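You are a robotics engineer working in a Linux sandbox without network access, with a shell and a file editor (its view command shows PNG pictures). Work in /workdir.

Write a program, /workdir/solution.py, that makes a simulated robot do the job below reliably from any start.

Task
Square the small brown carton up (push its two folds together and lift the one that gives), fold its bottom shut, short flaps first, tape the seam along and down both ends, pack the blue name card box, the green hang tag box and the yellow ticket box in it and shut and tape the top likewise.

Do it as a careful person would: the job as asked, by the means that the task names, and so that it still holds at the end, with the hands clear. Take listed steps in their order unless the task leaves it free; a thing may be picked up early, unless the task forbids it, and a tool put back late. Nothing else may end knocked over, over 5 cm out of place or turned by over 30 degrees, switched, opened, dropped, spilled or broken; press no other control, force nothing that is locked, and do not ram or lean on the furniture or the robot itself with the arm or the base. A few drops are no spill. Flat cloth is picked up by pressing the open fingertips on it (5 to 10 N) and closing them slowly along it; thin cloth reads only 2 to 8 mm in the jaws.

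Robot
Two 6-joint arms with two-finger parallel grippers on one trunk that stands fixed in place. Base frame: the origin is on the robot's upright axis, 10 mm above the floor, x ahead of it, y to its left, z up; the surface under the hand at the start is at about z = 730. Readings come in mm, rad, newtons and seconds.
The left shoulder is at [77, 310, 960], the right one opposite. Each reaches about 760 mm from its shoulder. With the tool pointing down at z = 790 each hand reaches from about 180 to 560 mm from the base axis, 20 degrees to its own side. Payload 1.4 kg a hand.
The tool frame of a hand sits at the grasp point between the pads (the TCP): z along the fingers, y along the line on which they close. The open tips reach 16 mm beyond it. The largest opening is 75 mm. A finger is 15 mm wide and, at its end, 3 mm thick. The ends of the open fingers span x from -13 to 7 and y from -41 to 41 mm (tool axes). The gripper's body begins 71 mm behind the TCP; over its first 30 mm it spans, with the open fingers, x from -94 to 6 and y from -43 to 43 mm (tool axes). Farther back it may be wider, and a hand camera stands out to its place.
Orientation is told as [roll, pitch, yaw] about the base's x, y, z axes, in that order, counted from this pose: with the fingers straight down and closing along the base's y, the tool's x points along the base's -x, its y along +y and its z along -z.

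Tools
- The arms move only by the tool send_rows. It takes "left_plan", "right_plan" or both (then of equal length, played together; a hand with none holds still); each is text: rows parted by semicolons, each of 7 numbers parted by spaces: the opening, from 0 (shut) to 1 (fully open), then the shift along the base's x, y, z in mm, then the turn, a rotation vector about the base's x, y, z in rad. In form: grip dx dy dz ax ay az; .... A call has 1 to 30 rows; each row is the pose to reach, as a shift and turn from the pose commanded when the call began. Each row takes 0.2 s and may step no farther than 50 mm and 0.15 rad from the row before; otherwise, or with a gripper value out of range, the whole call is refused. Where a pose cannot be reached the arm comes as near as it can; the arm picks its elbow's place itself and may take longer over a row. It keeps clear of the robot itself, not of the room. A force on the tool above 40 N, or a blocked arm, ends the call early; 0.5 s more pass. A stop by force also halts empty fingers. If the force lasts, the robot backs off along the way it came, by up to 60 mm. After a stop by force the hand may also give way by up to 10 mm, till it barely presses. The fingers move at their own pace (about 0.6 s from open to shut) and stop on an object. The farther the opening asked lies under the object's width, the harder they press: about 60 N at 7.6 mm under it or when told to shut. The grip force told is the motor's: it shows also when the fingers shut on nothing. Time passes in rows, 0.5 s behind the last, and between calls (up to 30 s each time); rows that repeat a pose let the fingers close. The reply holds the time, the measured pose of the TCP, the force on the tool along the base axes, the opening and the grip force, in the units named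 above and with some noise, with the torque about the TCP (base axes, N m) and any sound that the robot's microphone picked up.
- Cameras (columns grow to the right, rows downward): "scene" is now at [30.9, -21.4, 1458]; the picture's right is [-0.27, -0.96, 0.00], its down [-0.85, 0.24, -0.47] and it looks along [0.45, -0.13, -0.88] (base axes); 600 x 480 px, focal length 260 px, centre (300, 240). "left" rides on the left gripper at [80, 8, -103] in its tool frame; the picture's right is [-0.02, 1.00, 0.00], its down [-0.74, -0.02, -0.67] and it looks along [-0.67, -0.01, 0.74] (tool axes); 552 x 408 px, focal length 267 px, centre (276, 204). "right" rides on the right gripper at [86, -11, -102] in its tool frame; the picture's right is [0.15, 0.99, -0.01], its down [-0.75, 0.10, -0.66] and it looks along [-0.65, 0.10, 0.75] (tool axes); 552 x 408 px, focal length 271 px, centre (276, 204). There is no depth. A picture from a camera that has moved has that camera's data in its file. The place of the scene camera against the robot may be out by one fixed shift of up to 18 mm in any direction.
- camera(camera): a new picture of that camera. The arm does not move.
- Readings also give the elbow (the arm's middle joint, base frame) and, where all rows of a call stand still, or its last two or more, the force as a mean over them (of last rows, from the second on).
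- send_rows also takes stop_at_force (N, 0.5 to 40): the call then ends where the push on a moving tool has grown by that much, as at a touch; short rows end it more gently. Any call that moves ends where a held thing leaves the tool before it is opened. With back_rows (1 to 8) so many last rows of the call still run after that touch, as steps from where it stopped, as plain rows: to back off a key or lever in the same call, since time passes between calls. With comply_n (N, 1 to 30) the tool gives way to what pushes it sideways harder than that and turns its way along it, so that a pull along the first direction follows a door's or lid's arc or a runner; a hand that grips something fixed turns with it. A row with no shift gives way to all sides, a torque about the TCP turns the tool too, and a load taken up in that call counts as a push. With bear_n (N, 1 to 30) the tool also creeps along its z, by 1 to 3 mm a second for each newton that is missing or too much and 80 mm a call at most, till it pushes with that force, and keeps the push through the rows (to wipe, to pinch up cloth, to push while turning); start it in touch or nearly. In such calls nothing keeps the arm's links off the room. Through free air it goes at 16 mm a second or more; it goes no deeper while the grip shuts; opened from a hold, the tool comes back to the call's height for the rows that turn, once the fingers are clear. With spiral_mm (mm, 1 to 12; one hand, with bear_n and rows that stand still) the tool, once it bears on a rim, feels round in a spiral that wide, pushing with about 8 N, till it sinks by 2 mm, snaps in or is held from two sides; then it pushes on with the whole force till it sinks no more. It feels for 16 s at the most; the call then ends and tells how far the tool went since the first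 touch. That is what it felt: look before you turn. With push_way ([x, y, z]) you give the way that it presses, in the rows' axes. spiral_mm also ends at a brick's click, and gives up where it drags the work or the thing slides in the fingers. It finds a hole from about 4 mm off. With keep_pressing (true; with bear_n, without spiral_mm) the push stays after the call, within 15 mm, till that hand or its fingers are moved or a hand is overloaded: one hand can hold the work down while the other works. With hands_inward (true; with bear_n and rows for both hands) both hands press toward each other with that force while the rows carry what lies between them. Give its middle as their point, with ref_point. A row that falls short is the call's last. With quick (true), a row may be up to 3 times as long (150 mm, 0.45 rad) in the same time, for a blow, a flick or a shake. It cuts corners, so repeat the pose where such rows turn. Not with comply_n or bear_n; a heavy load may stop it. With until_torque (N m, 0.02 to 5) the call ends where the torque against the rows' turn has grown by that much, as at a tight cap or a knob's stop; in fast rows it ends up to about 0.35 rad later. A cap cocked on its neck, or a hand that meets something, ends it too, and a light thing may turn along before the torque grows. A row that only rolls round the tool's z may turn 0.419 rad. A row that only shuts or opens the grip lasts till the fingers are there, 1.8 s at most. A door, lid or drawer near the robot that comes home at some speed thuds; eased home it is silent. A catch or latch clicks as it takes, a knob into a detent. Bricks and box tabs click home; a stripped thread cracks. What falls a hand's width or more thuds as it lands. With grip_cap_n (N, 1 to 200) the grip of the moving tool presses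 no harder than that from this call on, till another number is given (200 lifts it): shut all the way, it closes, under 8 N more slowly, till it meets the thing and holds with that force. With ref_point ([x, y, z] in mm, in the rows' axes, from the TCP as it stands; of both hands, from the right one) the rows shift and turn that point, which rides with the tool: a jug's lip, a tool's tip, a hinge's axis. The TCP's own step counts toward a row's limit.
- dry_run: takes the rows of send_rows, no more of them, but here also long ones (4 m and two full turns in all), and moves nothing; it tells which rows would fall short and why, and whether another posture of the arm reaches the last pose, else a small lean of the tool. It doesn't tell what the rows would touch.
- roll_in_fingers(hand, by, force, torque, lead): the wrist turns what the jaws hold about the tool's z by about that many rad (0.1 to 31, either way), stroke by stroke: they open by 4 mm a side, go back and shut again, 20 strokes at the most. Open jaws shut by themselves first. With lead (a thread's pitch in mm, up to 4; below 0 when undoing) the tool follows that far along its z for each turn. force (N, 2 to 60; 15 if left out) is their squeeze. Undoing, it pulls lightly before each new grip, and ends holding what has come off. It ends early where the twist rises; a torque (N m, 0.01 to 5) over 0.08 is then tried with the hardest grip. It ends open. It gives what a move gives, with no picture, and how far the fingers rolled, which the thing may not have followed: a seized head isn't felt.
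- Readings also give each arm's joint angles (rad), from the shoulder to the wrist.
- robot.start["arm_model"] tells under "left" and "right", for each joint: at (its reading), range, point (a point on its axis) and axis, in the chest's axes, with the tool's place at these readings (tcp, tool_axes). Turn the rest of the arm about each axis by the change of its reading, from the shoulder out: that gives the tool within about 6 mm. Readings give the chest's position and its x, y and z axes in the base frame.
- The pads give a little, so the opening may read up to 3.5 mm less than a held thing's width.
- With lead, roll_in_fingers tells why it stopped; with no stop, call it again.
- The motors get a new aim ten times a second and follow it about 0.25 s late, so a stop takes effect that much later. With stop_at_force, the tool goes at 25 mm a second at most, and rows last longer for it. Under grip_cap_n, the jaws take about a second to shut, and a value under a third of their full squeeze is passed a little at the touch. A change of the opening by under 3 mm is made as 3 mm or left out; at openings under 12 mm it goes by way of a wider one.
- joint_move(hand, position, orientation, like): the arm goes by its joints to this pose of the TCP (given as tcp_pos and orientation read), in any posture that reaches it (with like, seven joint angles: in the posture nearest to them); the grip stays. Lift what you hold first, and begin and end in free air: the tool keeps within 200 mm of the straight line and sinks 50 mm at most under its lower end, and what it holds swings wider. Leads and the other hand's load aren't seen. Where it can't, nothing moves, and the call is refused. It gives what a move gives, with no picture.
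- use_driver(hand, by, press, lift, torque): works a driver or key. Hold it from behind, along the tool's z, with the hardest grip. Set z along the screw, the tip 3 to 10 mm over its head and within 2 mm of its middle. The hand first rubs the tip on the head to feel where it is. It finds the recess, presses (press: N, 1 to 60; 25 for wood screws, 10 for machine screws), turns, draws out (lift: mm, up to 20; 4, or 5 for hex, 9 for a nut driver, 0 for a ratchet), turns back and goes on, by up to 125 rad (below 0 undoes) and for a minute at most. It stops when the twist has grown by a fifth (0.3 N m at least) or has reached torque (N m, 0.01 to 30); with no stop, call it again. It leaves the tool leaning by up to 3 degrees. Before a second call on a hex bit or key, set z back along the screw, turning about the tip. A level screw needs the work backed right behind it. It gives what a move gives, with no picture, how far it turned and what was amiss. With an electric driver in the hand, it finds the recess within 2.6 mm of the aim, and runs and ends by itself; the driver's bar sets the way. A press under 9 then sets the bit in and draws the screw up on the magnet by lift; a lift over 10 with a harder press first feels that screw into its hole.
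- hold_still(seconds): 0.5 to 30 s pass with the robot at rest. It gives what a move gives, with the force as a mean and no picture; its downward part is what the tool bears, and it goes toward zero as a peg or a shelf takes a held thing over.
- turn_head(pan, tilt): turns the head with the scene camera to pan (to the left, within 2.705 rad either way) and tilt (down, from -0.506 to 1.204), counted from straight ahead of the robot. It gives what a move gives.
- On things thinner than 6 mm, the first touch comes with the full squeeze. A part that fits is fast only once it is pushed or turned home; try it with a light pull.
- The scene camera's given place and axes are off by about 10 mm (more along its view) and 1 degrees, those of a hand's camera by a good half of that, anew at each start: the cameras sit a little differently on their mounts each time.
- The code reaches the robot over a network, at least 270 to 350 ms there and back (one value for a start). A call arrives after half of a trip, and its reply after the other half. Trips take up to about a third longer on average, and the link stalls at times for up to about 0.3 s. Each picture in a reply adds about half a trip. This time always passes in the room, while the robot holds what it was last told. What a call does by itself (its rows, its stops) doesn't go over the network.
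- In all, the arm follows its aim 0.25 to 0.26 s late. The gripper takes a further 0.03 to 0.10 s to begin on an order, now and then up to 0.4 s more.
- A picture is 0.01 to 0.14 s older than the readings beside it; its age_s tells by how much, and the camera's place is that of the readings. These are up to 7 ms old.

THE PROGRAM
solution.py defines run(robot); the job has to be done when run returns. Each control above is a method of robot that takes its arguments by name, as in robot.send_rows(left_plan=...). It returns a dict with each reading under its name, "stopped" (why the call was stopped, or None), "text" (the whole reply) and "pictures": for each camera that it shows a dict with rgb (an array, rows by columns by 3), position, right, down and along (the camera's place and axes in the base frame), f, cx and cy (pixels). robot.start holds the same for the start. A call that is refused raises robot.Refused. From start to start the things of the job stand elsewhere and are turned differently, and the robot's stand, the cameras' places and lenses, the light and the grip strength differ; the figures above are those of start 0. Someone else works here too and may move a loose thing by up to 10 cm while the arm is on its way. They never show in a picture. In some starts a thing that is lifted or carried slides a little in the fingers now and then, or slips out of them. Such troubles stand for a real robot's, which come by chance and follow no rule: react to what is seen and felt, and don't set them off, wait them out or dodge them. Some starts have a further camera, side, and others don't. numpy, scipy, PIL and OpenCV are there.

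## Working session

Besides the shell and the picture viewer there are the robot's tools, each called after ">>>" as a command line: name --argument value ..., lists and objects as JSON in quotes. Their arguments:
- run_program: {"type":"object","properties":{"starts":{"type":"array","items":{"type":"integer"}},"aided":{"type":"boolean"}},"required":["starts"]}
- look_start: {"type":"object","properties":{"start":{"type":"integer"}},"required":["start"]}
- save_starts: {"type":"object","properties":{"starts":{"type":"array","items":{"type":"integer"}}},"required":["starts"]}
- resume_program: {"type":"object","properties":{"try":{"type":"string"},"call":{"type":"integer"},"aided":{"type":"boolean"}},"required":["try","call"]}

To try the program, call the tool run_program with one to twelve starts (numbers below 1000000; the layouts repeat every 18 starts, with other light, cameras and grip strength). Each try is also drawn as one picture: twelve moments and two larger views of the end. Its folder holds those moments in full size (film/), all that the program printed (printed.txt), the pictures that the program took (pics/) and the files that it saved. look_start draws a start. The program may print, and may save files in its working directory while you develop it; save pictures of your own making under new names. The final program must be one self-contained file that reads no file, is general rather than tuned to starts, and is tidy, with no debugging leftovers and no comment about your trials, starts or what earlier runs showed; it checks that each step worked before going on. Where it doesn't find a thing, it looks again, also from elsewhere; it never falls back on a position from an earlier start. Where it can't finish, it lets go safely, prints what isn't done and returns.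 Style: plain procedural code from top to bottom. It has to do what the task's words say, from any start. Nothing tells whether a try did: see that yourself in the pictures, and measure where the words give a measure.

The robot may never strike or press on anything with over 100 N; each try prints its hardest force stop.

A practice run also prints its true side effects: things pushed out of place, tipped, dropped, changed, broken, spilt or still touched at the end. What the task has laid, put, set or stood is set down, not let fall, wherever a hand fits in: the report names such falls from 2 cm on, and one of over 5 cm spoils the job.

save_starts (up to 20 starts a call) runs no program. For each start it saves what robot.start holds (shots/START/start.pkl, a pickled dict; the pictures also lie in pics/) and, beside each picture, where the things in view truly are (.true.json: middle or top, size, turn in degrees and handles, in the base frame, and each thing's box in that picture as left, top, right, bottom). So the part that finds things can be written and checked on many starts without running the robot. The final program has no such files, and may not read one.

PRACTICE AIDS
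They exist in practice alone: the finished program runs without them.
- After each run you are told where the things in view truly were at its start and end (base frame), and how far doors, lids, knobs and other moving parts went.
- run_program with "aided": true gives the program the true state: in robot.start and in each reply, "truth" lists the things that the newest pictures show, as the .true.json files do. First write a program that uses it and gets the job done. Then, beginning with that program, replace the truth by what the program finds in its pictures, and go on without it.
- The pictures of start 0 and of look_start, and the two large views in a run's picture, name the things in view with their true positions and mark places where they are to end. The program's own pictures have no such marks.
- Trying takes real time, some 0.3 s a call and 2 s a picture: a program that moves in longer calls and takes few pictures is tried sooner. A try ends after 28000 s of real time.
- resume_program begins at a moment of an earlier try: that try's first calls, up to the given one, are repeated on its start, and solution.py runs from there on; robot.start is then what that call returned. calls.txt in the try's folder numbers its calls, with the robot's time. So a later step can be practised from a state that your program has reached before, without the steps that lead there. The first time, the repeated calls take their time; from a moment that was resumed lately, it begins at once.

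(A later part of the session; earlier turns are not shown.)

```bash
cd /workdir && cat src/a_motion.py src/b_room.py
```

```text
from types import SimpleNamespace as Record

import cv2
import numpy as np
from scipy import ndimage
from scipy.optimize import least_squares
from scipy.spatial.transform import Rotation

# Lengths are in mm, angles in rad and forces in N, in the robot's base frame.
HANDS = ("left", "right")
SIDE = {"left": 1, "right": -1}
X, Y, Z = np.eye(3)
NONE = np.zeros(3)
DEG = np.pi / 180

S = Record()  # the robot, its last readings and what is known of the room


class Failed(Exception):
    """A step did not work and could not be put right."""


# ---------------------------------------------------------------- geometry

def unit(v):
    return np.asarray(v, float) / np.linalg.norm(v)


def cross(a, b):
    return np.array([a[1] * b[2] - a[2] * b[1], a[2] * b[0] - a[0] * b[2], a[0] * b[1] - a[1] * b[0]])


def turn(vector):
    return cv2.Rodrigues(np.asarray(vector, float))[0]


def turn_vector(R):
    return Rotation.from_matrix(R).as_rotvec()


def heading(angle):
    return np.array([np.cos(angle), np.sin(angle), 0.0])


def bearing(v):
    return np.arctan2(v[1], v[0])


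def wrap(angle, period=2 * np.pi):
    return (angle + period / 2) % period - period / 2


def tool_axes(along, camera_side):
    """Tool orientation with the fingers along one direction and the camera toward another."""
    z = unit(along)
    x = unit(camera_side - z * (camera_side @ z))
    return np.column_stack([x, cross(z, x), z])


# ---------------------------------------------------------------- the arms
# Joints: azimuth, shoulder, elbow, wrist pitch, wrist side lean, roll.

LOW = np.array([-2.58, -1.535, 0.30, -1.535, -1.535, -2.059])
HIGH = np.array([2.58, 2.059, 3.054, 1.535, 1.535, 2.059])
STIFFNESS = np.array([80, 80, 80, 10, 10, 10]) * 1000.0
GEAR_GIVE = np.array([0.04, 0.04, 0.04, 0.4, 0.4, 0.4]) * DEG / 1000
FRICTION = np.array([3.7, 3.7, 3.7, 7.5, 7, 6]) / 1000
LOAD_FRICTION = np.array([0, 1.2, 1.2, 1.5, 5, 0]) / 1e6
UPPER_ARM, FOREARM, FOREARM_BEND = 264.0, np.hypot(245, 60), np.arctan2(60, 245)
TOOL_DOWN = np.diag([-1.0, 1.0, -1.0])
TIP = np.array([0.0, 0.0, 16.0])
OPEN = 75.0


def chain(hand, q):
    """TCP, tool axes, and each joint's place and axis."""
    ahead, left = heading(q[0]), heading(q[0] + np.pi / 2)
    root = np.array([60.0, 300.0 * SIDE[hand], 960.0])
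    shoulder = root + 20 * ahead
    elbow = shoulder + UPPER_ARM * (np.sin(q[1]) * ahead + np.cos(q[1]) * Z)
    slope = q[1] + q[2] - FOREARM_BEND
    wrist = elbow + FOREARM * (np.sin(slope) * ahead + np.cos(slope) * Z)
    pitch = q[1] + q[2] + q[3]
    link = np.sin(pitch) * ahead + np.cos(pitch) * Z
    under = np.cos(pitch) * ahead - np.sin(pitch) * Z
    knuckle = wrist + 74 * link
    z = np.cos(q[4]) * link + np.sin(q[4]) * left
    x = np.cos(q[5]) * under + np.sin(q[5]) * cross(z, under)
    return (knuckle + 166.2 * z + 44 * x, np.column_stack([x, cross(z, x), z]),
            np.array([root, shoulder, elbow, wrist, knuckle, knuckle]), np.array([Z, left, left, left, -under, z]))


def joints_for(hand, p, R):
    """The one posture that gives this pose. Beyond reach, the elbow angle comes out below its range."""
    z = R[:, 2]
    w = p - 166.2 * z - 44 * R[:, 0] - [60, 300 * SIDE[hand], 960]
    azimuth = bearing(w)
    ahead, left = heading(azimuth), heading(azimuth + np.pi / 2)
    pitch = wrap(np.arctan2(-z[2], z @ ahead) - 1) + 1
    r, v = w @ ahead - 20 - 74 * np.cos(pitch), w[2] + 74 * np.sin(pitch)
    d = np.clip(np.hypot(r, v), 30, UPPER_ARM + FOREARM - 0.01)
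    shoulder = np.arctan2(r, v) - np.arccos((UPPER_ARM ** 2 + d * d - FOREARM ** 2) / (2 * UPPER_ARM * d))
    elbow = np.pi + FOREARM_BEND - np.arccos((UPPER_ARM ** 2 + FOREARM ** 2 - d * d) / (2 * UPPER_ARM * FOREARM))
    under = -np.sin(pitch) * ahead - np.cos(pitch) * Z
    return np.array([azimuth, shoulder, elbow - max(0, np.hypot(r, v) - d) / 100, pitch + np.pi / 2 - shoulder - elbow,
                     np.arcsin(np.clip(z @ left, -1, 1)), np.arctan2(cross(under, R[:, 0]) @ z, under @ R[:, 0])])


def joint_margin(q):
    return np.minimum(q - LOW, HIGH - q).min()


def torques(links, force, place):
    return np.einsum("ij,ij->i", links[3], np.cross(place - links[2], force))


def own_weight(links):
    p, R, at, _ = links
    masses = ((2, 14.4, (at[1] + at[2]) / 2), (3, 9.6, (at[2] + at[3]) / 2), (4, 4.6, 0.2 * at[3] + 0.8 * at[4]),
              (6, 10.3, at[5] + 63 * R[:, 2]))
    return sum(torques(links, -weight * Z, place) * (np.arange(6) < count) for count, weight, place in masses)


def load_torques(hand, links):
    weight, place = S.arm[hand].load
    return torques(links, -weight * Z, links[0] + links[1] @ place)


def reading_error(hand, q):
    """What the true joint angles have over those that are read."""
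    links = chain(hand, q)
    return S.arm[hand].offset + GEAR_GIVE * (own_weight(links) + load_torques(hand, links))


def read_pose(hand):
    return (np.array(S.now[hand + "_tcp_pos"], float),
            Rotation.from_euler("xyz", S.now[hand + "_orientation"]).as_matrix() @ TOOL_DOWN)


def read_joints(hand):
    return joints_for(hand, *read_pose(hand))


def true_pose(hand, q=None):
    q = read_joints(hand) if q is None else q
    p, R = chain(hand, q + reading_error(hand, q))[:2]
    return p + S.arm[hand].shift, R


def where(hand, point=TIP):
    p, R = true_pose(hand)
    return p + R @ point


def aim(place, R, opening=0.0, push=NONE, point=TIP):
    """A goal for a hand: its point (tool axes) at this place, pushing with this force; opening in mm."""
    return Record(place=np.array(place, float), R=R, opening=opening, push=np.array(push, float), point=point)


def changed(goal, shift=NONE, **values):
    return Record(**{**vars(goal), "place": goal.place + shift, **values})


def posture(hand, goal):
    return joints_for(hand, goal.place - goal.R @ goal.point - S.arm[hand].shift, goal.R)


def reach_margin(hand, goals):
    return min(joint_margin(posture(hand, goal) - S.arm[hand].offset) for goal in goals)


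def command_for(hand, goal):
    """The pose to command so that the soft joints come to rest at the goal and push as it says."""
    arm = S.arm[hand]
    q = posture(hand, goal)
    links = chain(hand, q)
    q = q - reading_error(hand, q)
    arm.sense = np.clip(arm.sense + (q - arm.wanted) / 0.003, -1, 1)
    arm.wanted = q
    effort = torques(links, goal.push, goal.place) - load_torques(hand, links)
    friction = FRICTION + LOAD_FRICTION * np.abs(effort - own_weight(links))
    q = q + effort / STIFFNESS + friction * arm.sense + arm.trim
    return chain(hand, np.clip(q, LOW + 0.01, HIGH - 0.01))[:2]


def rows_for(paths):
    """For each row, every hand's opening and commanded pose; a step that is too long for one row is divided."""
    rows, last = [], {hand: S.arm[hand].command for hand in paths}
    for goals in zip(*paths.values()):
        commands = {hand: command_for(hand, goal) for hand, goal in zip(paths, goals)}
        steps = {hand: (p - last[hand][0], turn_vector(R @ last[hand][1].T)) for hand, (p, R) in commands.items()}
        count = 1 + int(max(max(np.linalg.norm(shift) / 49, np.linalg.norm(angle) / 0.145) for shift, angle in steps.values()))
        for part in np.arange(1, count + 1) / count:
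            rows.append({hand: (goal.opening, last[hand][0] + part * steps[hand][0], turn(part * steps[hand][1]) @ last[hand][1])
                         for hand, goal in zip(paths, goals)})
        last = commands
    return rows


def play(paths, **options):
    """Sends each hand through its goals, one a row. Tells whether all rows were played."""
    rows = rows_for(paths)
    for first in range(0, len(rows), 30):
        plans = {}
        for hand in paths:
            p0, R0 = S.arm[hand].command
            part = [row[hand] for row in rows[first:first + 30]]
            plans[hand + "_plan"] = ";".join(" ".join("%.5f" % v for v in (opening / OPEN, *(p - p0), *turn_vector(R @ R0.T)))
                                             for opening, p, R in part)
            S.arm[hand].command = part[-1][1:]
        S.now = S.robot.send_rows(**plans, **options)
        S.heard += "".join(line for line in S.now["text"].splitlines() if line.startswith("heard"))
        if S.now["stopped"] or "out of reach" in S.now["text"]:
            for hand, path in paths.items():
                take_stock(hand, path[-1])
            return False
    for hand, path in paths.items():
        S.arm[hand].goal = path[-1]
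    return True


def take_stock(hand, goal):
    """At the start and after a stop, the arm is commanded to where it stands."""
    arm = S.arm[hand]
    arm.command, arm.wanted, arm.sense = read_pose(hand), read_joints(hand), np.zeros(6)
    arm.goal = aim(where(hand, goal.point), true_pose(hand)[1], goal.opening, point=goal.point)


def between(hand, a, b, part, by_joints):
    if by_joints:
        p, R = chain(hand, (1 - part) * posture(hand, a) + part * posture(hand, b))[:2]
        place = p + S.arm[hand].shift + R @ b.point
    else:
        place = (1 - part) * (a.place + a.R @ (b.point - a.point)) + part * b.place
        R = turn(part * turn_vector(b.R @ a.R.T)) @ a.R
    return aim(place, R, b.opening, (1 - part) * a.push + part * b.push, b.point)


def rows_needed(hand, a, b, step, by_joints):
    """So many rows keep each step within step mm, and its turn and change of force in proportion."""
    goals = [between(hand, a, b, part, by_joints) for part in np.linspace(0, 1, 5)]
    need = 0
    for g, h in zip(goals, goals[1:]):
        shift = max(np.linalg.norm(h.place - g.place), np.linalg.norm(h.place - g.place - (h.R - g.R) @ b.point))
        angle = np.linalg.norm(turn_vector(h.R @ g.R.T))
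        wrist = np.abs((posture(hand, h) - posture(hand, g))[3:] * [250, 180, 60]).max()
        need = max(need, max(shift / step, wrist / step, angle / 0.09) + np.linalg.norm(h.push - g.push) / 2.5)
    return max(1, int(np.ceil(4 * need)))


def move(step=30, by_joints=False, options=None, **goals):
    """Moves one hand, or both in step, through a goal or a list of goals."""
    goals = {hand: goal if isinstance(goal, list) else [goal] for hand, goal in goals.items()}
    paths = {hand: [] for hand in goals}
    last = {hand: S.arm[hand].goal for hand in goals}
    for hand in goals if by_joints else ():
        S.arm[hand].trim = np.zeros(6)
    for stage in zip(*goals.values()):
        stage = dict(zip(goals, stage))
        count = max(rows_needed(hand, last[hand], stage[hand], step, by_joints) for hand in stage)
        for hand in stage:
            paths[hand] += [between(hand, last[hand], stage[hand], (i + 1) / count, by_joints) for i in range(count)]
        last = stage
    return play(paths, **(options or {}))


def miss(hand):
    """How far the hand is from its goal, not counting the direction in which it presses on something."""
    goal = S.arm[hand].goal
    error = goal.place - where(hand, goal.point)
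    return np.linalg.norm(error - goal.push * (error @ goal.push) / (goal.push @ goal.push + 1e-9))


def settle(*hands, within=1.5, rounds=3):
    """Trims the commands till the readings agree with the goals, and leaves a push as it is."""
    for _ in range(rounds):
        off = [hand for hand in hands if miss(hand) > within]
        if not off:
            return
        for hand in off:
            arm = S.arm[hand]
            error = arm.wanted - read_joints(hand)
            pressing = torques(chain(hand, arm.wanted), arm.goal.push, arm.goal.place)
            error -= pressing / STIFFNESS * (pressing @ error) / (pressing @ (pressing / STIFFNESS) + 1e-9)
            arm.trim = np.clip(arm.trim + 0.6 * error, -0.05, 0.05)
            arm.sense = np.where(np.abs(error) > 0.002, 0.5 * (arm.sense + np.sign(error)), arm.sense)
        play({hand: [S.arm[hand].goal] for hand in off})


def wake(robot):
    S.robot, S.now, S.heard = robot, robot.start, ""
    S.arm = {hand: Record(offset=np.zeros(6), shift=NONE, trim=np.zeros(6), load=(0.0, NONE), carried=np.zeros((0, 4)))
             for hand in HANDS}
    for hand in HANDS:
        take_stock(hand, aim(NONE, TOOL_DOWN, min(OPEN, S.now[hand + "_width"])))


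# ---------------------------------------------------------------- keeping clear

# Balls (x, y, z, radius) that cover one finger, less half the opening in y, and the gripper's body.
FINGER = np.array([[0, 1, 12, 4], [-4, 3, -5, 10], [-14, 6, -30, 18], [-12, 12, -56, 20], [-45, 8, -52, 20],
                   [-78, 6, -60, 16]], float)
GRIPPER = np.array([[-16, 22, -84, 23], [-16, -22, -84, 23], [-72, 22, -84, 23], [-72, -22, -84, 23],
                    [-44, 0, -115, 32], [-44, 0, -150, 32], [-44, 0, -185, 33]], float)


def balls(hand, q, opening):
    """The arm as balls, from the two fingertips back to the shoulder."""
    p, R, at, axes = chain(hand, q)
    one = FINGER + [0, opening / 2, 0, 0]
    lens = S.camera[hand].place
    stalk = [np.r_[lens + part * ([-15, 0, -130] - lens), r] for part, r in ((0, 18), (0.3, 10), (0.55, 10), (0.8, 10))]
    tool = np.vstack([np.stack([one, one * [1, -1, 1, 1]], 1).reshape(-1, 4), GRIPPER, stalk])
    forearm = at[2] + 60 * turn(-(np.pi / 2 - FOREARM_BEND) * axes[1]) @ unit(at[3] - at[2])
    arm = [np.r_[at[4] + 55 * axes[4], 38], np.r_[(at[3] + at[4]) / 2 + 30 * axes[4], 35], np.r_[at[2], 55],
           np.r_[forearm, 52], np.r_[at[3], 44]]
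    arm += [np.r_[place, 38] for place in np.linspace(forearm, at[3], 7)[1:-1]]
    arm += [np.r_[place, 42] for place in np.linspace(at[1], at[2], 6)]
    arm += [np.r_[at[0], 58], np.r_[at[0] - 60 * Z, 55]]
    return np.vstack([np.c_[p + tool[:, :3] @ R.T, tool[:, 3]], arm]) + np.r_[S.arm[hand].shift, 0]


def block(middle, R, size):
    return Record(middle=np.asarray(middle, float), R=R, half=np.asarray(size, float) / 2)


def distances(points, solid):
    d = np.abs((points - solid.middle) @ solid.R) - solid.half
    return np.linalg.norm(np.maximum(d, 0), axis=-1) + np.minimum(d.max(-1), 0)


def gap_to(shape, solids):
    return min([(distances(shape[:, :3], solid) - shape[:, 3]).min() for solid in solids], default=1000)


def gap_between(a, b):
    return (np.linalg.norm(a[:, None, :3] - b[:, :3], axis=2) - a[:, None, 3] - b[:, 3]).min()


def other(hand):
    return HANDS[hand == "left"]


def shape_at(hand, goal):
    return balls(hand, posture(hand, goal), goal.opening)


def laden(hand, q, opening):
    """What the hand carries and the arm, as balls."""
    (p, R), carried = chain(hand, q)[:2], S.arm[hand].carried
    return np.vstack([np.c_[p + S.arm[hand].shift + carried[:, :3] @ R.T, carried[:, 3]], balls(hand, q, opening)])


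def laden_at(hand, goal=None):
    goal = goal or S.arm[hand].goal
    return laden(hand, posture(hand, goal), goal.opening)


def clearance(hand, q, opening, solids, other_arm):
    shape = laden(hand, q, opening)
    return min((shape[:, 2] - shape[:, 3]).min() - S.table, gap_to(shape[:-8], solids), gap_between(shape, other_arm),
               gap_between(shape[:-16], shape[-8:]))


def obstacles(*but):
    trunk = [block([0, 0, 856], np.eye(3), [340, 1000, 24]), block([0, 0, 1180], np.eye(3), [110, 110, 660])]
    return trunk + [solid for name, solids in S.things.items() if name not in but for solid in solids]


def goal_at(hand, q, opening):
    p, R = chain(hand, q)[:2]
    return aim(p + S.arm[hand].shift + R @ TIP, R, opening)


def route(hand, goal, wanted=25):
    """Postures by way of which the arm swings to the goal clear of everything known."""
    a, b = posture(hand, S.arm[hand].goal), posture(hand, goal)
    solids, other_arm = obstacles(), laden_at(other(hand))
    at_ends = [clearance(hand, q, goal.opening, solids, other_arm) for q in (a, b)]

    def lack(stops, worst):
        found = 0
        for q0, q1 in zip(stops, stops[1:]):
            for q in np.linspace(q0, q1, 2 + int(np.abs((q1 - q0) * [12, 12, 10, 7, 6, 5]).max()))[1:]:
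                need = min(wanted, *(gap - 3 + 40 * np.abs(q - end).max() for gap, end in zip(at_ends, (a, b))))
                found = max(found, need - clearance(hand, q, goal.opening, solids, other_arm))
                if found >= worst:
                    return found
        return found

    best, least = [], lack([a, b], 1000)
    chance = np.random.default_rng(0)
    for attempt in range(150):
        if least <= 0:
            break
        raised = np.array([0, -0.25, -0.1, 0, 0, 0]) * chance.uniform(0.3, 1.8)
        vias = [np.clip(a + part * (b - a) + raised + chance.normal(0, 0.05 + attempt / 300, 6), LOW + 0.15, HIGH - 0.15)
                for part in ([0.5] if attempt % 2 == 0 else [0.15, 0.85])]
        found = lack([a, *vias, b], least)
        if found < least:
            best, least = vias, found
    if least > wanted:
        raise Failed(f"the {hand} arm finds no free way")
    return [goal_at(hand, q, goal.opening) for q in best] + [goal]


def travel(step=36, **goals):
    """Swings the hands to their goals, one after the other."""
    for hand, goal in goals.items():
        for attempt in range(3):
            if move(step, by_joints=True, **{hand: route(hand, goal)}):
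                break
        else:
            raise Failed(f"the {hand} arm is held up on its way")


def parked(hand):
    return goal_at(hand, np.array([0.75 * SIDE[hand], -0.2, 1.75, 1.2, 0, 0]), S.arm[hand].goal.opening)


def park(*hands):
    travel(**{hand: parked(hand) for hand in hands if np.linalg.norm(where(hand) - parked(hand).place) > 25})


# ---------------------------------------------------------------- cameras

def picture_axes(picture):
    u, _, v = np.linalg.svd(np.column_stack([picture["right"], picture["down"], picture["along"]]))
    return u @ v


def learn_cameras():
    """Where each hand camera is said to sit on its tool. Each camera has an error, found by calibration."""
    S.camera = {"scene": Record(error=np.zeros(6))}
    for hand in HANDS:
        picture, (p, R) = S.now["pictures"][hand], read_pose(hand)
        S.camera[hand] = Record(place=R.T @ (picture["position"] - p), axes=R.T @ picture_axes(picture),
                                error=np.zeros(6))


def look(name):
    picture = S.robot.camera(camera=name)["pictures"][name]
    view = Record(name=name, rgb=np.asarray(picture["rgb"], np.float32), f=picture["f"],
                  centre=np.array([picture["cx"], picture["cy"]]) - 0.5,
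                  told=(np.array(picture["position"], float), picture_axes(picture)),
                  joints=read_joints(name) if name in HANDS else None,
                  arms=[balls(h, read_joints(h) + S.arm[h].offset, S.now[h + "_width"]) for h in HANDS])
    return located(view)


def located(view):
    """Gives the view its camera's place and axes by the present calibration."""
    camera = S.camera[view.name]
    if view.name in HANDS:
        p, R = true_pose(view.name, view.joints)
        place, axes = p + R @ camera.place, R @ camera.axes
    else:
        place, axes = view.told
    view.place, view.axes = place + axes @ camera.error[:3], axes @ turn(camera.error[3:])
    return view


def project(view, points):
    d = (points - view.place) @ view.axes
    return view.centre + view.f * d[..., :2] / np.maximum(d[..., 2:], 1)


def sample(image, pixels):
    """Values of an image at a 2-D array of pixel positions."""
    return cv2.remap(image, np.ascontiguousarray(pixels, np.float32), None, cv2.INTER_LINEAR,
                     borderMode=cv2.BORDER_REPLICATE)


def viewpoints(hand, target, count, distances_=(270, 340), least_slope=42 * DEG):
    """Goals, as unlike each other as may be, from which the hand's camera looks down on the target."""
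    sight = unit([-0.38, 0, 0.92])
    azimuth = bearing(target - [60, 300 * SIDE[hand], 0])
    solids, other_arm = obstacles(), laden_at(other(hand))
    found = []
    for pitch in np.arange(25, 120, 15) * DEG:
        for lean in np.arange(-60, 61, 20) * DEG:
            for roll in np.arange(-100, 101, 25) * DEG:
                R = chain(hand, [azimuth, 0, np.pi / 2, pitch, lean, roll])[1]
                for distance in distances_ if (R @ sight)[2] < -np.sin(least_slope) else ():
                    q = posture(hand, aim(target - distance * R @ sight, R, point=S.camera[hand].place))
                    if joint_margin(q) > 0.12 and clearance(hand, q, OPEN, solids, other_arm) > 45:
                        found.append(q)
    if not found:
        return []
    found = np.array(found)
    chosen = [found[np.argmin(np.linalg.norm(found - found.mean(0), axis=1))]]
    while len(chosen) < min(count, len(found)):
        apart = np.linalg.norm((found[:, None] - chosen) * [1, 1, 1, 1, 1.3, 0.6], axis=2).min(1)
        chosen.append(found[apart.argmax()])
    return [goal_at(hand, q, OPEN) for q in sorted(chosen, key=lambda q: q[5] + 0.5 * q[4])]



def ease(hand, goals, solids):
    """How freely the arm passes through these goals: the less of its joints' margin (degrees) and its room (mm)."""
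    worst = reach_margin(hand, goals) / DEG
    for goal in goals if worst > 0 else ():
        shape = shape_at(hand, goal)
        worst = min(worst, gap_to(shape[:-8], solids), (shape[6:, 2] - shape[6:, 3]).min() - S.table)
    return worst


def easiest(hand, plans, *touched):
    """The first plan, a list of goals, that the arm follows with ease; failing that, the least cramped one."""
    solids = obstacles(*touched)
    return max(plans, key=lambda goals: min(15, ease(hand, goals, solids)))


def best_by_trial(score, low, high, tries=150):
    """Values within the bounds that score well."""
    chance, found = np.random.default_rng(0), []
    for values in sorted(chance.uniform(low, high, (tries, len(low))), key=score)[-3:]:
        best = score(values)
        for size in np.linspace(0.12, 0.01, tries):
            trial = np.clip(values + chance.normal(0, size * np.subtract(high, low)), low, high)
            best, values = max((best, values), (score(trial), trial), key=lambda pair: pair[0])
        found.append(values)
    return max(found, key=score)
```

```bash
cd /workdir && cat src/c_sight.py
```

```text
# ---------------------------------------------------------------- fitting outlines to pictures

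CORNERS = np.array([[a, b, c] for a in (-1, 1) for b in (-1, 1) for c in (-1, 1)], float)
TIP_CORNER = TIP + [3, 0, 0]
EDGES = [(axis, np.insert([a, b], axis, 0.0)) for axis in range(3) for a in (-1.0, 1.0) for b in (-1.0, 1.0)]


def corners(solid):
    return solid.middle + (CORNERS * solid.half) @ solid.R.T


def in_sight(view, points, margin=6):
    """Which points lie in the picture and are not hidden by the robot."""
    pixels = project(view, points)
    rays = points - view.place
    length = np.linalg.norm(rays, axis=-1)
    seen = (rays @ view.axes[:, 2] > 40) & (pixels > 3).all(-1) & (pixels < np.array(view.rgb.shape[1::-1]) - 4).all(-1)
    for ball in np.vstack(view.arms):
        d = ball[:3] - view.place
        if d @ d > 75 ** 2:
            along = rays @ d / length
            seen &= (along < 0) | (along > length + ball[3]) | (d @ d - along ** 2 > (ball[3] + margin) ** 2)
    if view.place[2] > 880:
        seen &= view.place[0] + rays[..., 0] * np.minimum(1, (view.place[2] - 870) / np.maximum(-rays[..., 2], 1)) > 168
    return seen


def silhouette(view, solids):
    mask = np.zeros(view.rgb.shape[:2], np.uint8)
    for solid in solids:
        pixels = np.clip(project(view, corners(solid)), -3000, 3000)
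        cv2.fillConvexPoly(mask, cv2.convexHull(np.round(pixels * 16).astype(np.int32)), 1, shift=4)
    return mask.astype(np.float32)


def outline(view, solids, spacing=6):
    """Points on the visible outline of the solids: solid's number, place in its axes, pixel, outward normal."""
    number, local, normals = [], [], []
    for i, solid in enumerate(solids):
        eye = (view.place - solid.middle) @ solid.R
        for axis, signs in EDGES:
            if np.sum(signs * eye > solid.half) == 1 and solid.half[axis] > 6:
                count = max(2, int(2 * solid.half[axis] / spacing))
                points = signs + np.outer(np.linspace(-1, 1, count + 2)[1:-1], np.eye(3)[axis])
                out = cross(np.eye(3)[axis], signs * solid.half - eye)
                out = (solid.R @ out * np.sign(out @ signs)) @ view.axes
                number += [i] * count
                local += list(points)
                normals += [unit(out[:2])] * count
    number, local, normals = np.array(number), np.array(local), np.array(normals)
    points = placed(solids, number, local)
    pixels = project(view, points)
    beside = sample(silhouette(view, solids), pixels[:, None] + normals[:, None] * np.array([[2], [3.5], [6]]))
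    keep = (beside.max(1) < 0.5) & in_sight(view, points)
    return number[keep], local[keep], pixels[keep], normals[keep]


def placed(solids, number, local):
    middle, R, half = (np.array([getattr(solid, key) for solid in solids])[number] for key in ("middle", "R", "half"))
    return middle + np.einsum("nij,nj->ni", R, local * half)


def warmth(view):
    """High on brown card; about zero on the table and on anything grey."""
    if not hasattr(view, "warmth"):
        rgb = cv2.GaussianBlur(view.rgb, (0, 0), 0.7) + 12
        view.warmth = np.log(rgb[..., 0] / rgb[..., 2]) * 0.75 + np.log(rgb[..., 0] / rgb[..., 1]) * 0.25
    return view.warmth


def match_outline(view, solids, radius, signal):
    """For each outline point, the place nearby where the signal falls most steeply outward."""
    number, local, pixels, normals = outline(view, solids)
    if not len(number):
        return Record(number=number, local=local, pixels=pixels, normals=normals, expected=0)
    steps = np.arange(-radius - 3, radius + 3.1, 0.5)
    line = pixels[:, None] + normals[:, None] * steps[:, None]
    tangent = normals[:, None, ::-1] * [1, -1]
    profile = np.mean([sample(signal(view), line + k * tangent) for k in (-1.5, 0, 1.5)], 0)
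    fall = -ndimage.gaussian_filter1d(profile, 2, axis=1, order=1)[:, 5:-5] * 7
    steps = steps[5:-5]
    best = 1 + (fall * (1 - 0.4 * (steps / radius) ** 2))[:, 1:-1].argmax(1)
    a, b, c = (fall[np.arange(len(best)), best + k] for k in (-1, 0, 1))
    good = (b > 0.12) & (b >= a) & (b >= c)
    found = pixels + normals * (steps[best] + 0.25 * (c - a) / np.maximum(2 * b - a - c, 1e-6))[:, None]
    return Record(number=number[good], local=local[good], pixels=found[good], normals=normals[good],
                  expected=len(number))


def fit(views, model, start, spread, radii, signal=warmth):
    """Parameters, near the start, at which model(parameters) has the outline that the views show.

    Also gives the share of the outline that is found where the model has it."""
    start, spread = np.array(start, float), np.array(spread, float)

    def misses(z):
        solids = model(start + z * spread)
        return np.concatenate([np.sum((project(view, placed(solids, m.number, m.local)) - m.pixels) * m.normals, 1)
                               for view, m in zip(views, matches)])

    z = np.zeros(len(start))
    for radius in radii:
        solids = model(start + z * spread)
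        matches = [match_outline(view, solids, radius, signal) for view in views]
        miss = misses(z)
        slope = np.column_stack([(misses(z + 0.01 * e) - miss) / 0.01 for e in np.eye(len(z))])
        change = np.zeros(len(z))
        for scale in np.linspace(radius, max(0.5, radius / 5), 6):
            weight = 1 / (1 + ((miss + slope @ change) / scale) ** 2) / (1.5 + scale) ** 2
            change = -np.linalg.solve(slope.T * weight @ slope + np.eye(len(z)), slope.T @ (weight * miss) + z)
        z = z + change
    return start + z * spread, np.sum(np.abs(misses(z)) < 1.5) / max(1, sum(m.expected for m in matches))


# ---------------------------------------------------------------- the carton's shape
# Carton axes: x along the long walls, y from the front wall to the back wall, z toward the bottom flaps.

LENGTH, WIDTH, BOARD, FLAP = 220.0, 140.0, 3.5, 70.5
LONG_HALF, SHORT_HALF = 45.5, 42.0  # half the height of a long wall, of a short wall
FLAT = 2 * DEG
BOTTOM, TOP = 0, 1
LYING, BOTTOM_UP, ON_END, TOP_UP = turn(np.pi / 2 * X), np.eye(3), turn(np.pi / 2 * Y), turn(np.pi * Y)


def carton_axes(carton):
    return turn(carton.yaw * Z) @ carton.stance


def panels(carton):
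    """The carton resting on the table: for front, right, back and left in turn the wall, bottom flap and top flap."""
    a, b = LENGTH / 2 * X, WIDTH / 2 * heading(carton.shear)
    hinges = [-a - b, a - b, a + b, b - a, -a - b]
    parts = []
    for k in range(4):
        along, middle = unit(hinges[k + 1] - hinges[k]), (hinges[k] + hinges[k + 1]) / 2
        inward = cross(Z, along)
        middle = middle - BOARD / 2 * inward
        length, half = (WIDTH, SHORT_HALF) if k % 2 else (LENGTH, LONG_HALF)
        parts.append((middle, np.column_stack([along, inward, Z]), [length, BOARD, 2 * half]))
        for end, up in ((BOTTOM, Z), (TOP, -Z)):
            out = np.cos(carton.flaps[end, k]) * up + np.sin(carton.flaps[end, k]) * inward
            parts.append((middle + half * up + FLAP / 2 * out, np.column_stack([along, cross(out, along), out]),
                          [length - 5, BOARD, FLAP]))
    R = carton_axes(carton)
    solids = [block(R @ middle, R @ axes, size) for middle, axes, size in parts]
    bearing_parts = solids if abs(R[2, 2]) > 0.1 else solids[::3]
    origin = np.r_[carton.place[:2], S.table - min(corners(solid)[:, 2].min() for solid in bearing_parts)]
    return [block(origin + solid.middle, solid.R, 2 * solid.half) for solid in solids]


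def carton_with(carton, **values):
    return Record(**{**vars(carton), **values})


def keep_carton(carton):
    S.carton, S.things["carton"] = carton, panels(carton)


# ---------------------------------------------------------------- finding things on the table

CELL = 3.0
MAP = np.stack(np.meshgrid(np.arange(110, 960, CELL), np.arange(-900, 620, CELL), indexing="ij"), -1)


def colours(rgb, seen=True):
    """Red and blue against green (logs, grey is 0) and brightness."""
    rgb = rgb / S.grey + 2
    return Record(red=np.log(rgb[..., 0] / rgb[..., 1]), blue=np.log(rgb[..., 2] / rgb[..., 1]), light=rgb[..., 1],
                  seen=seen)


def top_view(view, height):
    """The picture laid out on a level plane."""
    points = np.dstack([MAP, np.full(MAP.shape[:2], height)])
    return colours(sample(view.rgb, project(view, points)), in_sight(view, points, 4))


def inland(points):
    """How far these points lie inside the table's edge."""
    cells = np.clip(np.round((points[..., :2] - MAP[0, 0]) / CELL).astype(int), 0, np.array(MAP.shape[:2]) - 1)
    return S.inland[cells[..., 0], cells[..., 1]]


def best_place(layers, yaws, allowed=True):
    """Where a pattern fits best. layers: pairs of a map and a function that gives the pattern's weight at (x, y)."""
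    best = -np.inf, None, None
    reach = max(size for _, _, size in layers)
    x, y = np.meshgrid(*[CELL * np.arange(-int(reach / CELL), int(reach / CELL) + 1)] * 2, indexing="ij")
    for yaw in yaws:
        u, v = np.cos(yaw) * x + np.sin(yaw) * y, np.cos(yaw) * y - np.sin(yaw) * x
        score = 0
        for image, pattern, _ in layers:
            weight = pattern(u, v).astype(np.float32)
            score = score + cv2.filter2D(image.astype(np.float32), -1, weight / weight.sum(),
                                         borderType=cv2.BORDER_CONSTANT) / len(layers)
        score = np.where(allowed, score, -9)
        cell = np.unravel_index(score.argmax(), score.shape)
        if score[cell] > best[0]:
            best = score[cell], np.r_[MAP[cell], 0], yaw
    return best


def patch(x0, x1, y0, y1):
    return lambda x, y: (x > x0) & (x < x1) & (y > y0) & (y < y1)


def is_table(top):
    return top.seen & (top.red < -0.08) & (top.red > -0.33) & (top.blue < -0.02) & (top.blue > -0.33)


def is_card(top):
    return top.seen & (top.red > 0.1) & (top.red < 0.33) & (top.blue < -0.18) & (top.blue > -0.6)


def find_table(view):
    """Takes grey from the robot's base plate, then finds the table's top and the leaflet that stands on it."""
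    plate = np.array([[[x, y, 866] for x in (90, 110, 130) for y in (-130, -90, 60, 100)]], float)
    S.grey = np.median(sample(view.rgb, project(view, plate))[0], 0)
    S.grey /= S.grey[1]
    top = top_view(view, S.table)
    parts, count = ndimage.label(ndimage.binary_opening(is_table(top), iterations=3))
    if not count:
        raise Failed("the table is not seen")
    sizes = np.bincount(parts.ravel())[1:]
    green = np.isin(parts, 1 + np.flatnonzero(sizes > 0.08 * sizes.max()))
    hull = cv2.convexHull(np.argwhere(green)[:, ::-1].astype(np.int32))
    S.inland = CELL * ndimage.distance_transform_edt(cv2.fillConvexPoly(np.zeros(green.shape, np.uint8), hull, 1))
    paper = top.seen & (top.red > -0.06) & (S.inland > 0)
    white = paper & (top.red < 0.09) & (np.abs(top.blue) < 0.14) & (top.light > 0.85 * np.median(top.light[green]))
    score, foot, yaw = best_place([(white, patch(0, 22, -210, 210), 250),
                                   (-1.0 * white, patch(-25, 0, -210, 210), 250),
                                   (paper - 1.0 * is_table(top), patch(0, 110, -210, 210), 250)],
                                  np.arange(-40, 41, 2) * DEG, MAP[..., 0] > 450)
    if score < 0.25:
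        raise Failed("the leaflet is not seen")
    R = turn(yaw * Z)
    slant = R @ turn(LEAFLET_LEAN * Y)
    foot[2] = S.table
    S.things["leaflet"] = [block(foot + slant @ [10, 0, 145], slant, [30, 440, 290]),
                           block(foot + R @ [145, 0, 130], R, [100, 440, 260])]


LEAFLET_LEAN = 20 * DEG


def find_flat_carton(view):
    """The flat carton's place, and its turn but for half a circle."""
    top = top_view(view, S.table + 9)
    score, middle, yaw = best_place([(is_card(top) - 1.0 * is_table(top), patch(-180, 180, -116, 116), 220)],
                                    np.arange(-180, 0, 3) * DEG, S.inland > 30)
    if score < 0.45:
        return None
    return Record(place=middle, yaw=yaw, shear=FLAT, flaps=np.zeros((2, 4)), stance=LYING)


def carton_values(carton):
    return np.r_[carton.place[:2], carton.yaw, carton.shear, carton.flaps.ravel()]


def carton_from(carton, v):
    return carton_with(carton, place=np.r_[v[:2], 0], yaw=v[2], shear=max(FLAT, v[3]), flaps=v[4:].reshape(2, 4))


def leeway(shear=0.0, flaps=0.0):
    """How far the carton's values may have changed."""
    return np.r_[15, 15, 0.1, shear, np.broadcast_to(flaps, (2, 4)).ravel()]


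def refit_carton(views, carton, spread=leeway(), radii=(5, 3, 2)):
    values, share = fit(views, lambda v: panels(carton_from(carton, v)), carton_values(carton), spread, radii)
    return carton_from(carton, values), share


def drawn_to_card(view, carton, spread):
    """The carton changed so that its silhouette covers most brown card and least else, and how well it does."""
    card = (2.0 * is_card(colours(cv2.GaussianBlur(view.rgb, (0, 0), 0.8))) - 1).astype(np.float32)
    for reach in (70, 15):
        shape = silhouette(view, panels(carton))
        x, y, w, h = cv2.boundingRect(shape.astype(np.uint8))
        window = np.pad(card, reach, constant_values=-1)[y:y + h + 2 * reach, x:x + w + 2 * reach]
        best = cv2.minMaxLoc(cv2.matchTemplate(window, shape[y:y + h, x:x + w], cv2.TM_CCORR))[3]
        middle = np.mean([solid.middle for solid in panels(carton)], 0)
        slope = project(view, middle + [X, Y]) - project(view, middle)
        carton = carton_with(carton, place=carton.place + np.r_[np.linalg.solve(slope.T, np.array(best) - reach), 0])
    values, score = carton_values(carton), np.vdot(silhouette(view, panels(carton)), card)
    for size in (2, 1, 1, 1, 0.5, 0.5, 0.5, 0.25, 0.25, 0.25):
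        for step in np.diag(size * spread)[spread > 0]:
            for trial in (values + step, values - step):
                covered = np.vdot(silhouette(view, panels(carton_from(carton, trial))), card)
                if covered > score:
                    values, score = trial, covered
    return carton_from(carton, values), score


def slot_darkness(views, carton):
    """How dark the slots between the upper layer's flaps are, where this turn of the flat carton has them."""
    along = heading(carton.yaw)
    rows = np.array([[carton.place + (S.table + 12) * Z + x * along + y * cross(Z, along) for x in np.arange(-56, -23, 2)]
                     for y in (-105, -90, -75, -60, 60, 75, 90, 105)])
    dips = []
    for view in views:
        light = sample(view.rgb[..., 0], project(view, rows))[in_sight(view, rows).all(1)]
        dips += list(1 - light.min(1) / np.median(light, 1))
    return np.median(dips) if dips else 0


def right_way_round(views, carton):
    return max((carton, carton_with(carton, yaw=wrap(carton.yaw + np.pi))), key=lambda c: slot_darkness(views, c))


def between_fingertips(views, camera):
    """The middle between the open fingertips' near corners, in the camera's axes."""
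    eye = Record(place=camera.place, axes=camera.axes, f=views[0].f, centre=views[0].centre)
    light = np.percentile([view.rgb.max(2) for view in views], 65, axis=0)
    steps = np.arange(-30, 30.1, 0.25)
    rays = []
    for side in (-1, 1):
        tip, root = project(eye, TIP_CORNER + [[0, 38.3 * side, 0], [0, 40.3 * side, -20]])
        along = unit(tip - root)
        grid = tip + steps[:, None, None] * along + steps[:, None] * along[::-1] * [-1, 1]
        window = sample(light, grid)
        parts = ndimage.label(window < np.percentile(window, [4, 60]).mean())[0]
        cells = np.argwhere(parts == 1 + np.bincount(parts[:8].ravel(), minlength=2)[1:].argmax())
        end = cells[:, 0].max()
        pixel = grid[end, int(round(cells[cells[:, 0] > end - 10, 1].mean()))]
        rays.append(np.r_[(pixel - eye.centre) / eye.f, 1])
    depths = np.linalg.lstsq(np.c_[-rays[0], rays[1]], 76.6 * camera.axes[1], rcond=None)[0]
    return depths @ rays / 2


def calibrate(views, carton):
    """Fits the joints' offsets, the cameras' errors and the table's height to views of the flat carton."""
    arm_spread = np.r_[np.array([0.4, 0.4, 0.4, 2.5, 2.5, 2.5]) * DEG, 7, 7, 7, 0.3, 0.3, 0.5, [0.4 * DEG] * 3]
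    tips = {hand: between_fingertips([view for view in views if view.name == hand], S.camera[hand]) for hand in HANDS}

    def model(v):
        S.table, S.camera["scene"].error = v[3], v[4:10]
        for hand, part in zip(HANDS, (v[10:25], v[25:40])):
            camera = S.camera[hand]
            misplaced = (TIP_CORNER - camera.place) @ camera.axes - turn(part[12:]) @ tips[hand]
            camera.error = part[9:] + np.r_[misplaced, NONE]
            S.arm[hand].offset, S.arm[hand].shift = part[:6], part[6:9]
        for view in views:
            located(view)
        keep_carton(carton_with(carton, place=np.r_[v[:2], 0], yaw=v[2]))
        return S.things["carton"]

    return fit(views, model, np.r_[carton.place[:2], carton.yaw, 740, np.zeros(36)],
               np.r_[20, 20, 0.1, 12, 8, 8, 10, [0.8 * DEG] * 3, arm_spread, arm_spread],
               (45, 35, 25, 16, 10, 6, 4, 3, 2))[1]



# ---------------------------------------------------------------- the three boxes

BOX_SIZE = np.array([97.0, 57.5, 34.5])
BOX_COLOURS = {"blue name card box": lambda top: (top.blue > 0.14) & (top.red < -0.1),
               "green hang tag box": lambda top: (top.red + top.blue < -0.55) & (top.red < -0.28),
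               "yellow ticket box": lambda top: (top.blue < -0.3 - 1.5 * top.red) & (np.abs(top.red - 0.1) < 0.17)}


def unlike_table(view):
    """Zero on the table, lit or in shadow, and high on all else."""
    if not hasattr(view, "unlike_table"):
        rgb = cv2.GaussianBlur(view.rgb, (0, 0), 0.7) + 2
        tint = np.log(rgb[..., ::2] / rgb[..., 1:2])
        top = top_view(view, S.table)
        table = is_table(top) & (S.inland > 0)
        usual = np.median([top.red[table], top.blue[table]], 1) if table.sum() > 300 else [-0.16, -0.14]
        view.unlike_table = np.clip(2.5 * np.linalg.norm(tint - usual - np.log(S.grey[::2]), axis=2) - 0.1, 0, 0.45)
    return view.unlike_table


def box_at(values):
    return block([values[0], values[1], S.table + values[5] / 2], turn(values[2] * Z), values[3:])


def spot_box(view, name):
    """Roughly where the view has this box on the table: x, y and turn."""
    top = top_view(view, S.table + 28)
    colour = top.seen & BOX_COLOURS[name](top)
    lid, label = patch(-50, 50, -30, 30), patch(-38, 38, -19, 19)
    white = top.seen & (np.abs(top.red) < 0.1) & (np.abs(top.blue) < 0.2) & ~is_table(top)
    score, middle, yaw = best_place([(colour, lambda x, y: lid(x, y) & ~label(x, y), 60),
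                                     ((colour | white) - 1.0 * is_table(top), lid, 60)],
                                    np.arange(0, 180, 6) * DEG,
                                    (S.inland > 0) & (ndimage.uniform_filter(1.0 * colour, 33) > 0.04))
    return np.r_[middle[:2], yaw] if score > 0.4 else None


def refit_box(views, values, radii):
    return fit(views, lambda v: [box_at(v)], np.r_[values[:3], BOX_SIZE], [15, 15, 0.15, 5, 3, 2], radii, unlike_table)


# ---------------------------------------------------------------- the tape gun
# Gun axes: x from the handle to the roller, z along the roller. It lies on its side, z up.

GUN_HEIGHT = 29.0
HANDLE = block([-89.5, -17, 0], np.eye(3), [124, 22, 28])
ROLL, ROLL_RADIUS, TAPE_WIDTH = np.array([38.0, 9, 0]), 53.0, 48.0
ROLLER, ROLLER_RADIUS = np.array([141.5, -50.5, 0]), 12.0


def redness(view):
    if not hasattr(view, "redness"):
        rgb = cv2.GaussianBlur(view.rgb, (0, 0), 0.7) / S.grey + 4
        view.redness = np.clip(np.log(rgb[..., 0] / rgb[..., 1]), -0.1, 0.5)
    return view.redness


def gun_parts(place, R):
    """The handle, and the roll as a polygon."""
    across = 2 * ROLL_RADIUS * np.array([np.cos(np.pi / 16), np.sin(np.pi / 16)]) * 1.01
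    roll = [block(place + R @ ROLL, R @ turn(k * np.pi / 8 * Z), [*across, TAPE_WIDTH]) for k in range(8)]
    return [block(place + R @ HANDLE.middle, R @ HANDLE.R, 2 * HANDLE.half), *roll]


def gun_lying(values):
    return np.r_[values[:2], S.table + GUN_HEIGHT], turn(values[2] * Z)


def spot_gun(view):
    """Roughly where the view has the gun on the table: x, y and turn."""
    top = top_view(view, S.table + 42)
    red = top.seen & (top.red > 0.58)
    orange = top.seen & ~red & (top.red > 0.2) & (top.blue < -0.4)

    def ring(inner, outer):
        return lambda x, y: np.abs(2 * np.hypot(x - ROLL[0], y - ROLL[1]) - inner - outer) <= outer - inner

    score, middle, yaw = best_place([(red, patch(-150, -30, -27, -7), 160), (red, ring(0, 33), 160),
                                     (orange, ring(40, 53), 160)], np.arange(-180, 180, 4) * DEG,
                                    ndimage.binary_dilation(S.inland > 0, iterations=30))
    return np.r_[middle[:2], yaw] if score > 0.5 else None


def refit_gun(views, values, radii):
    return fit(views, lambda v: gun_parts(*gun_lying(v)), values, [15, 15, 0.15], radii, redness)
```

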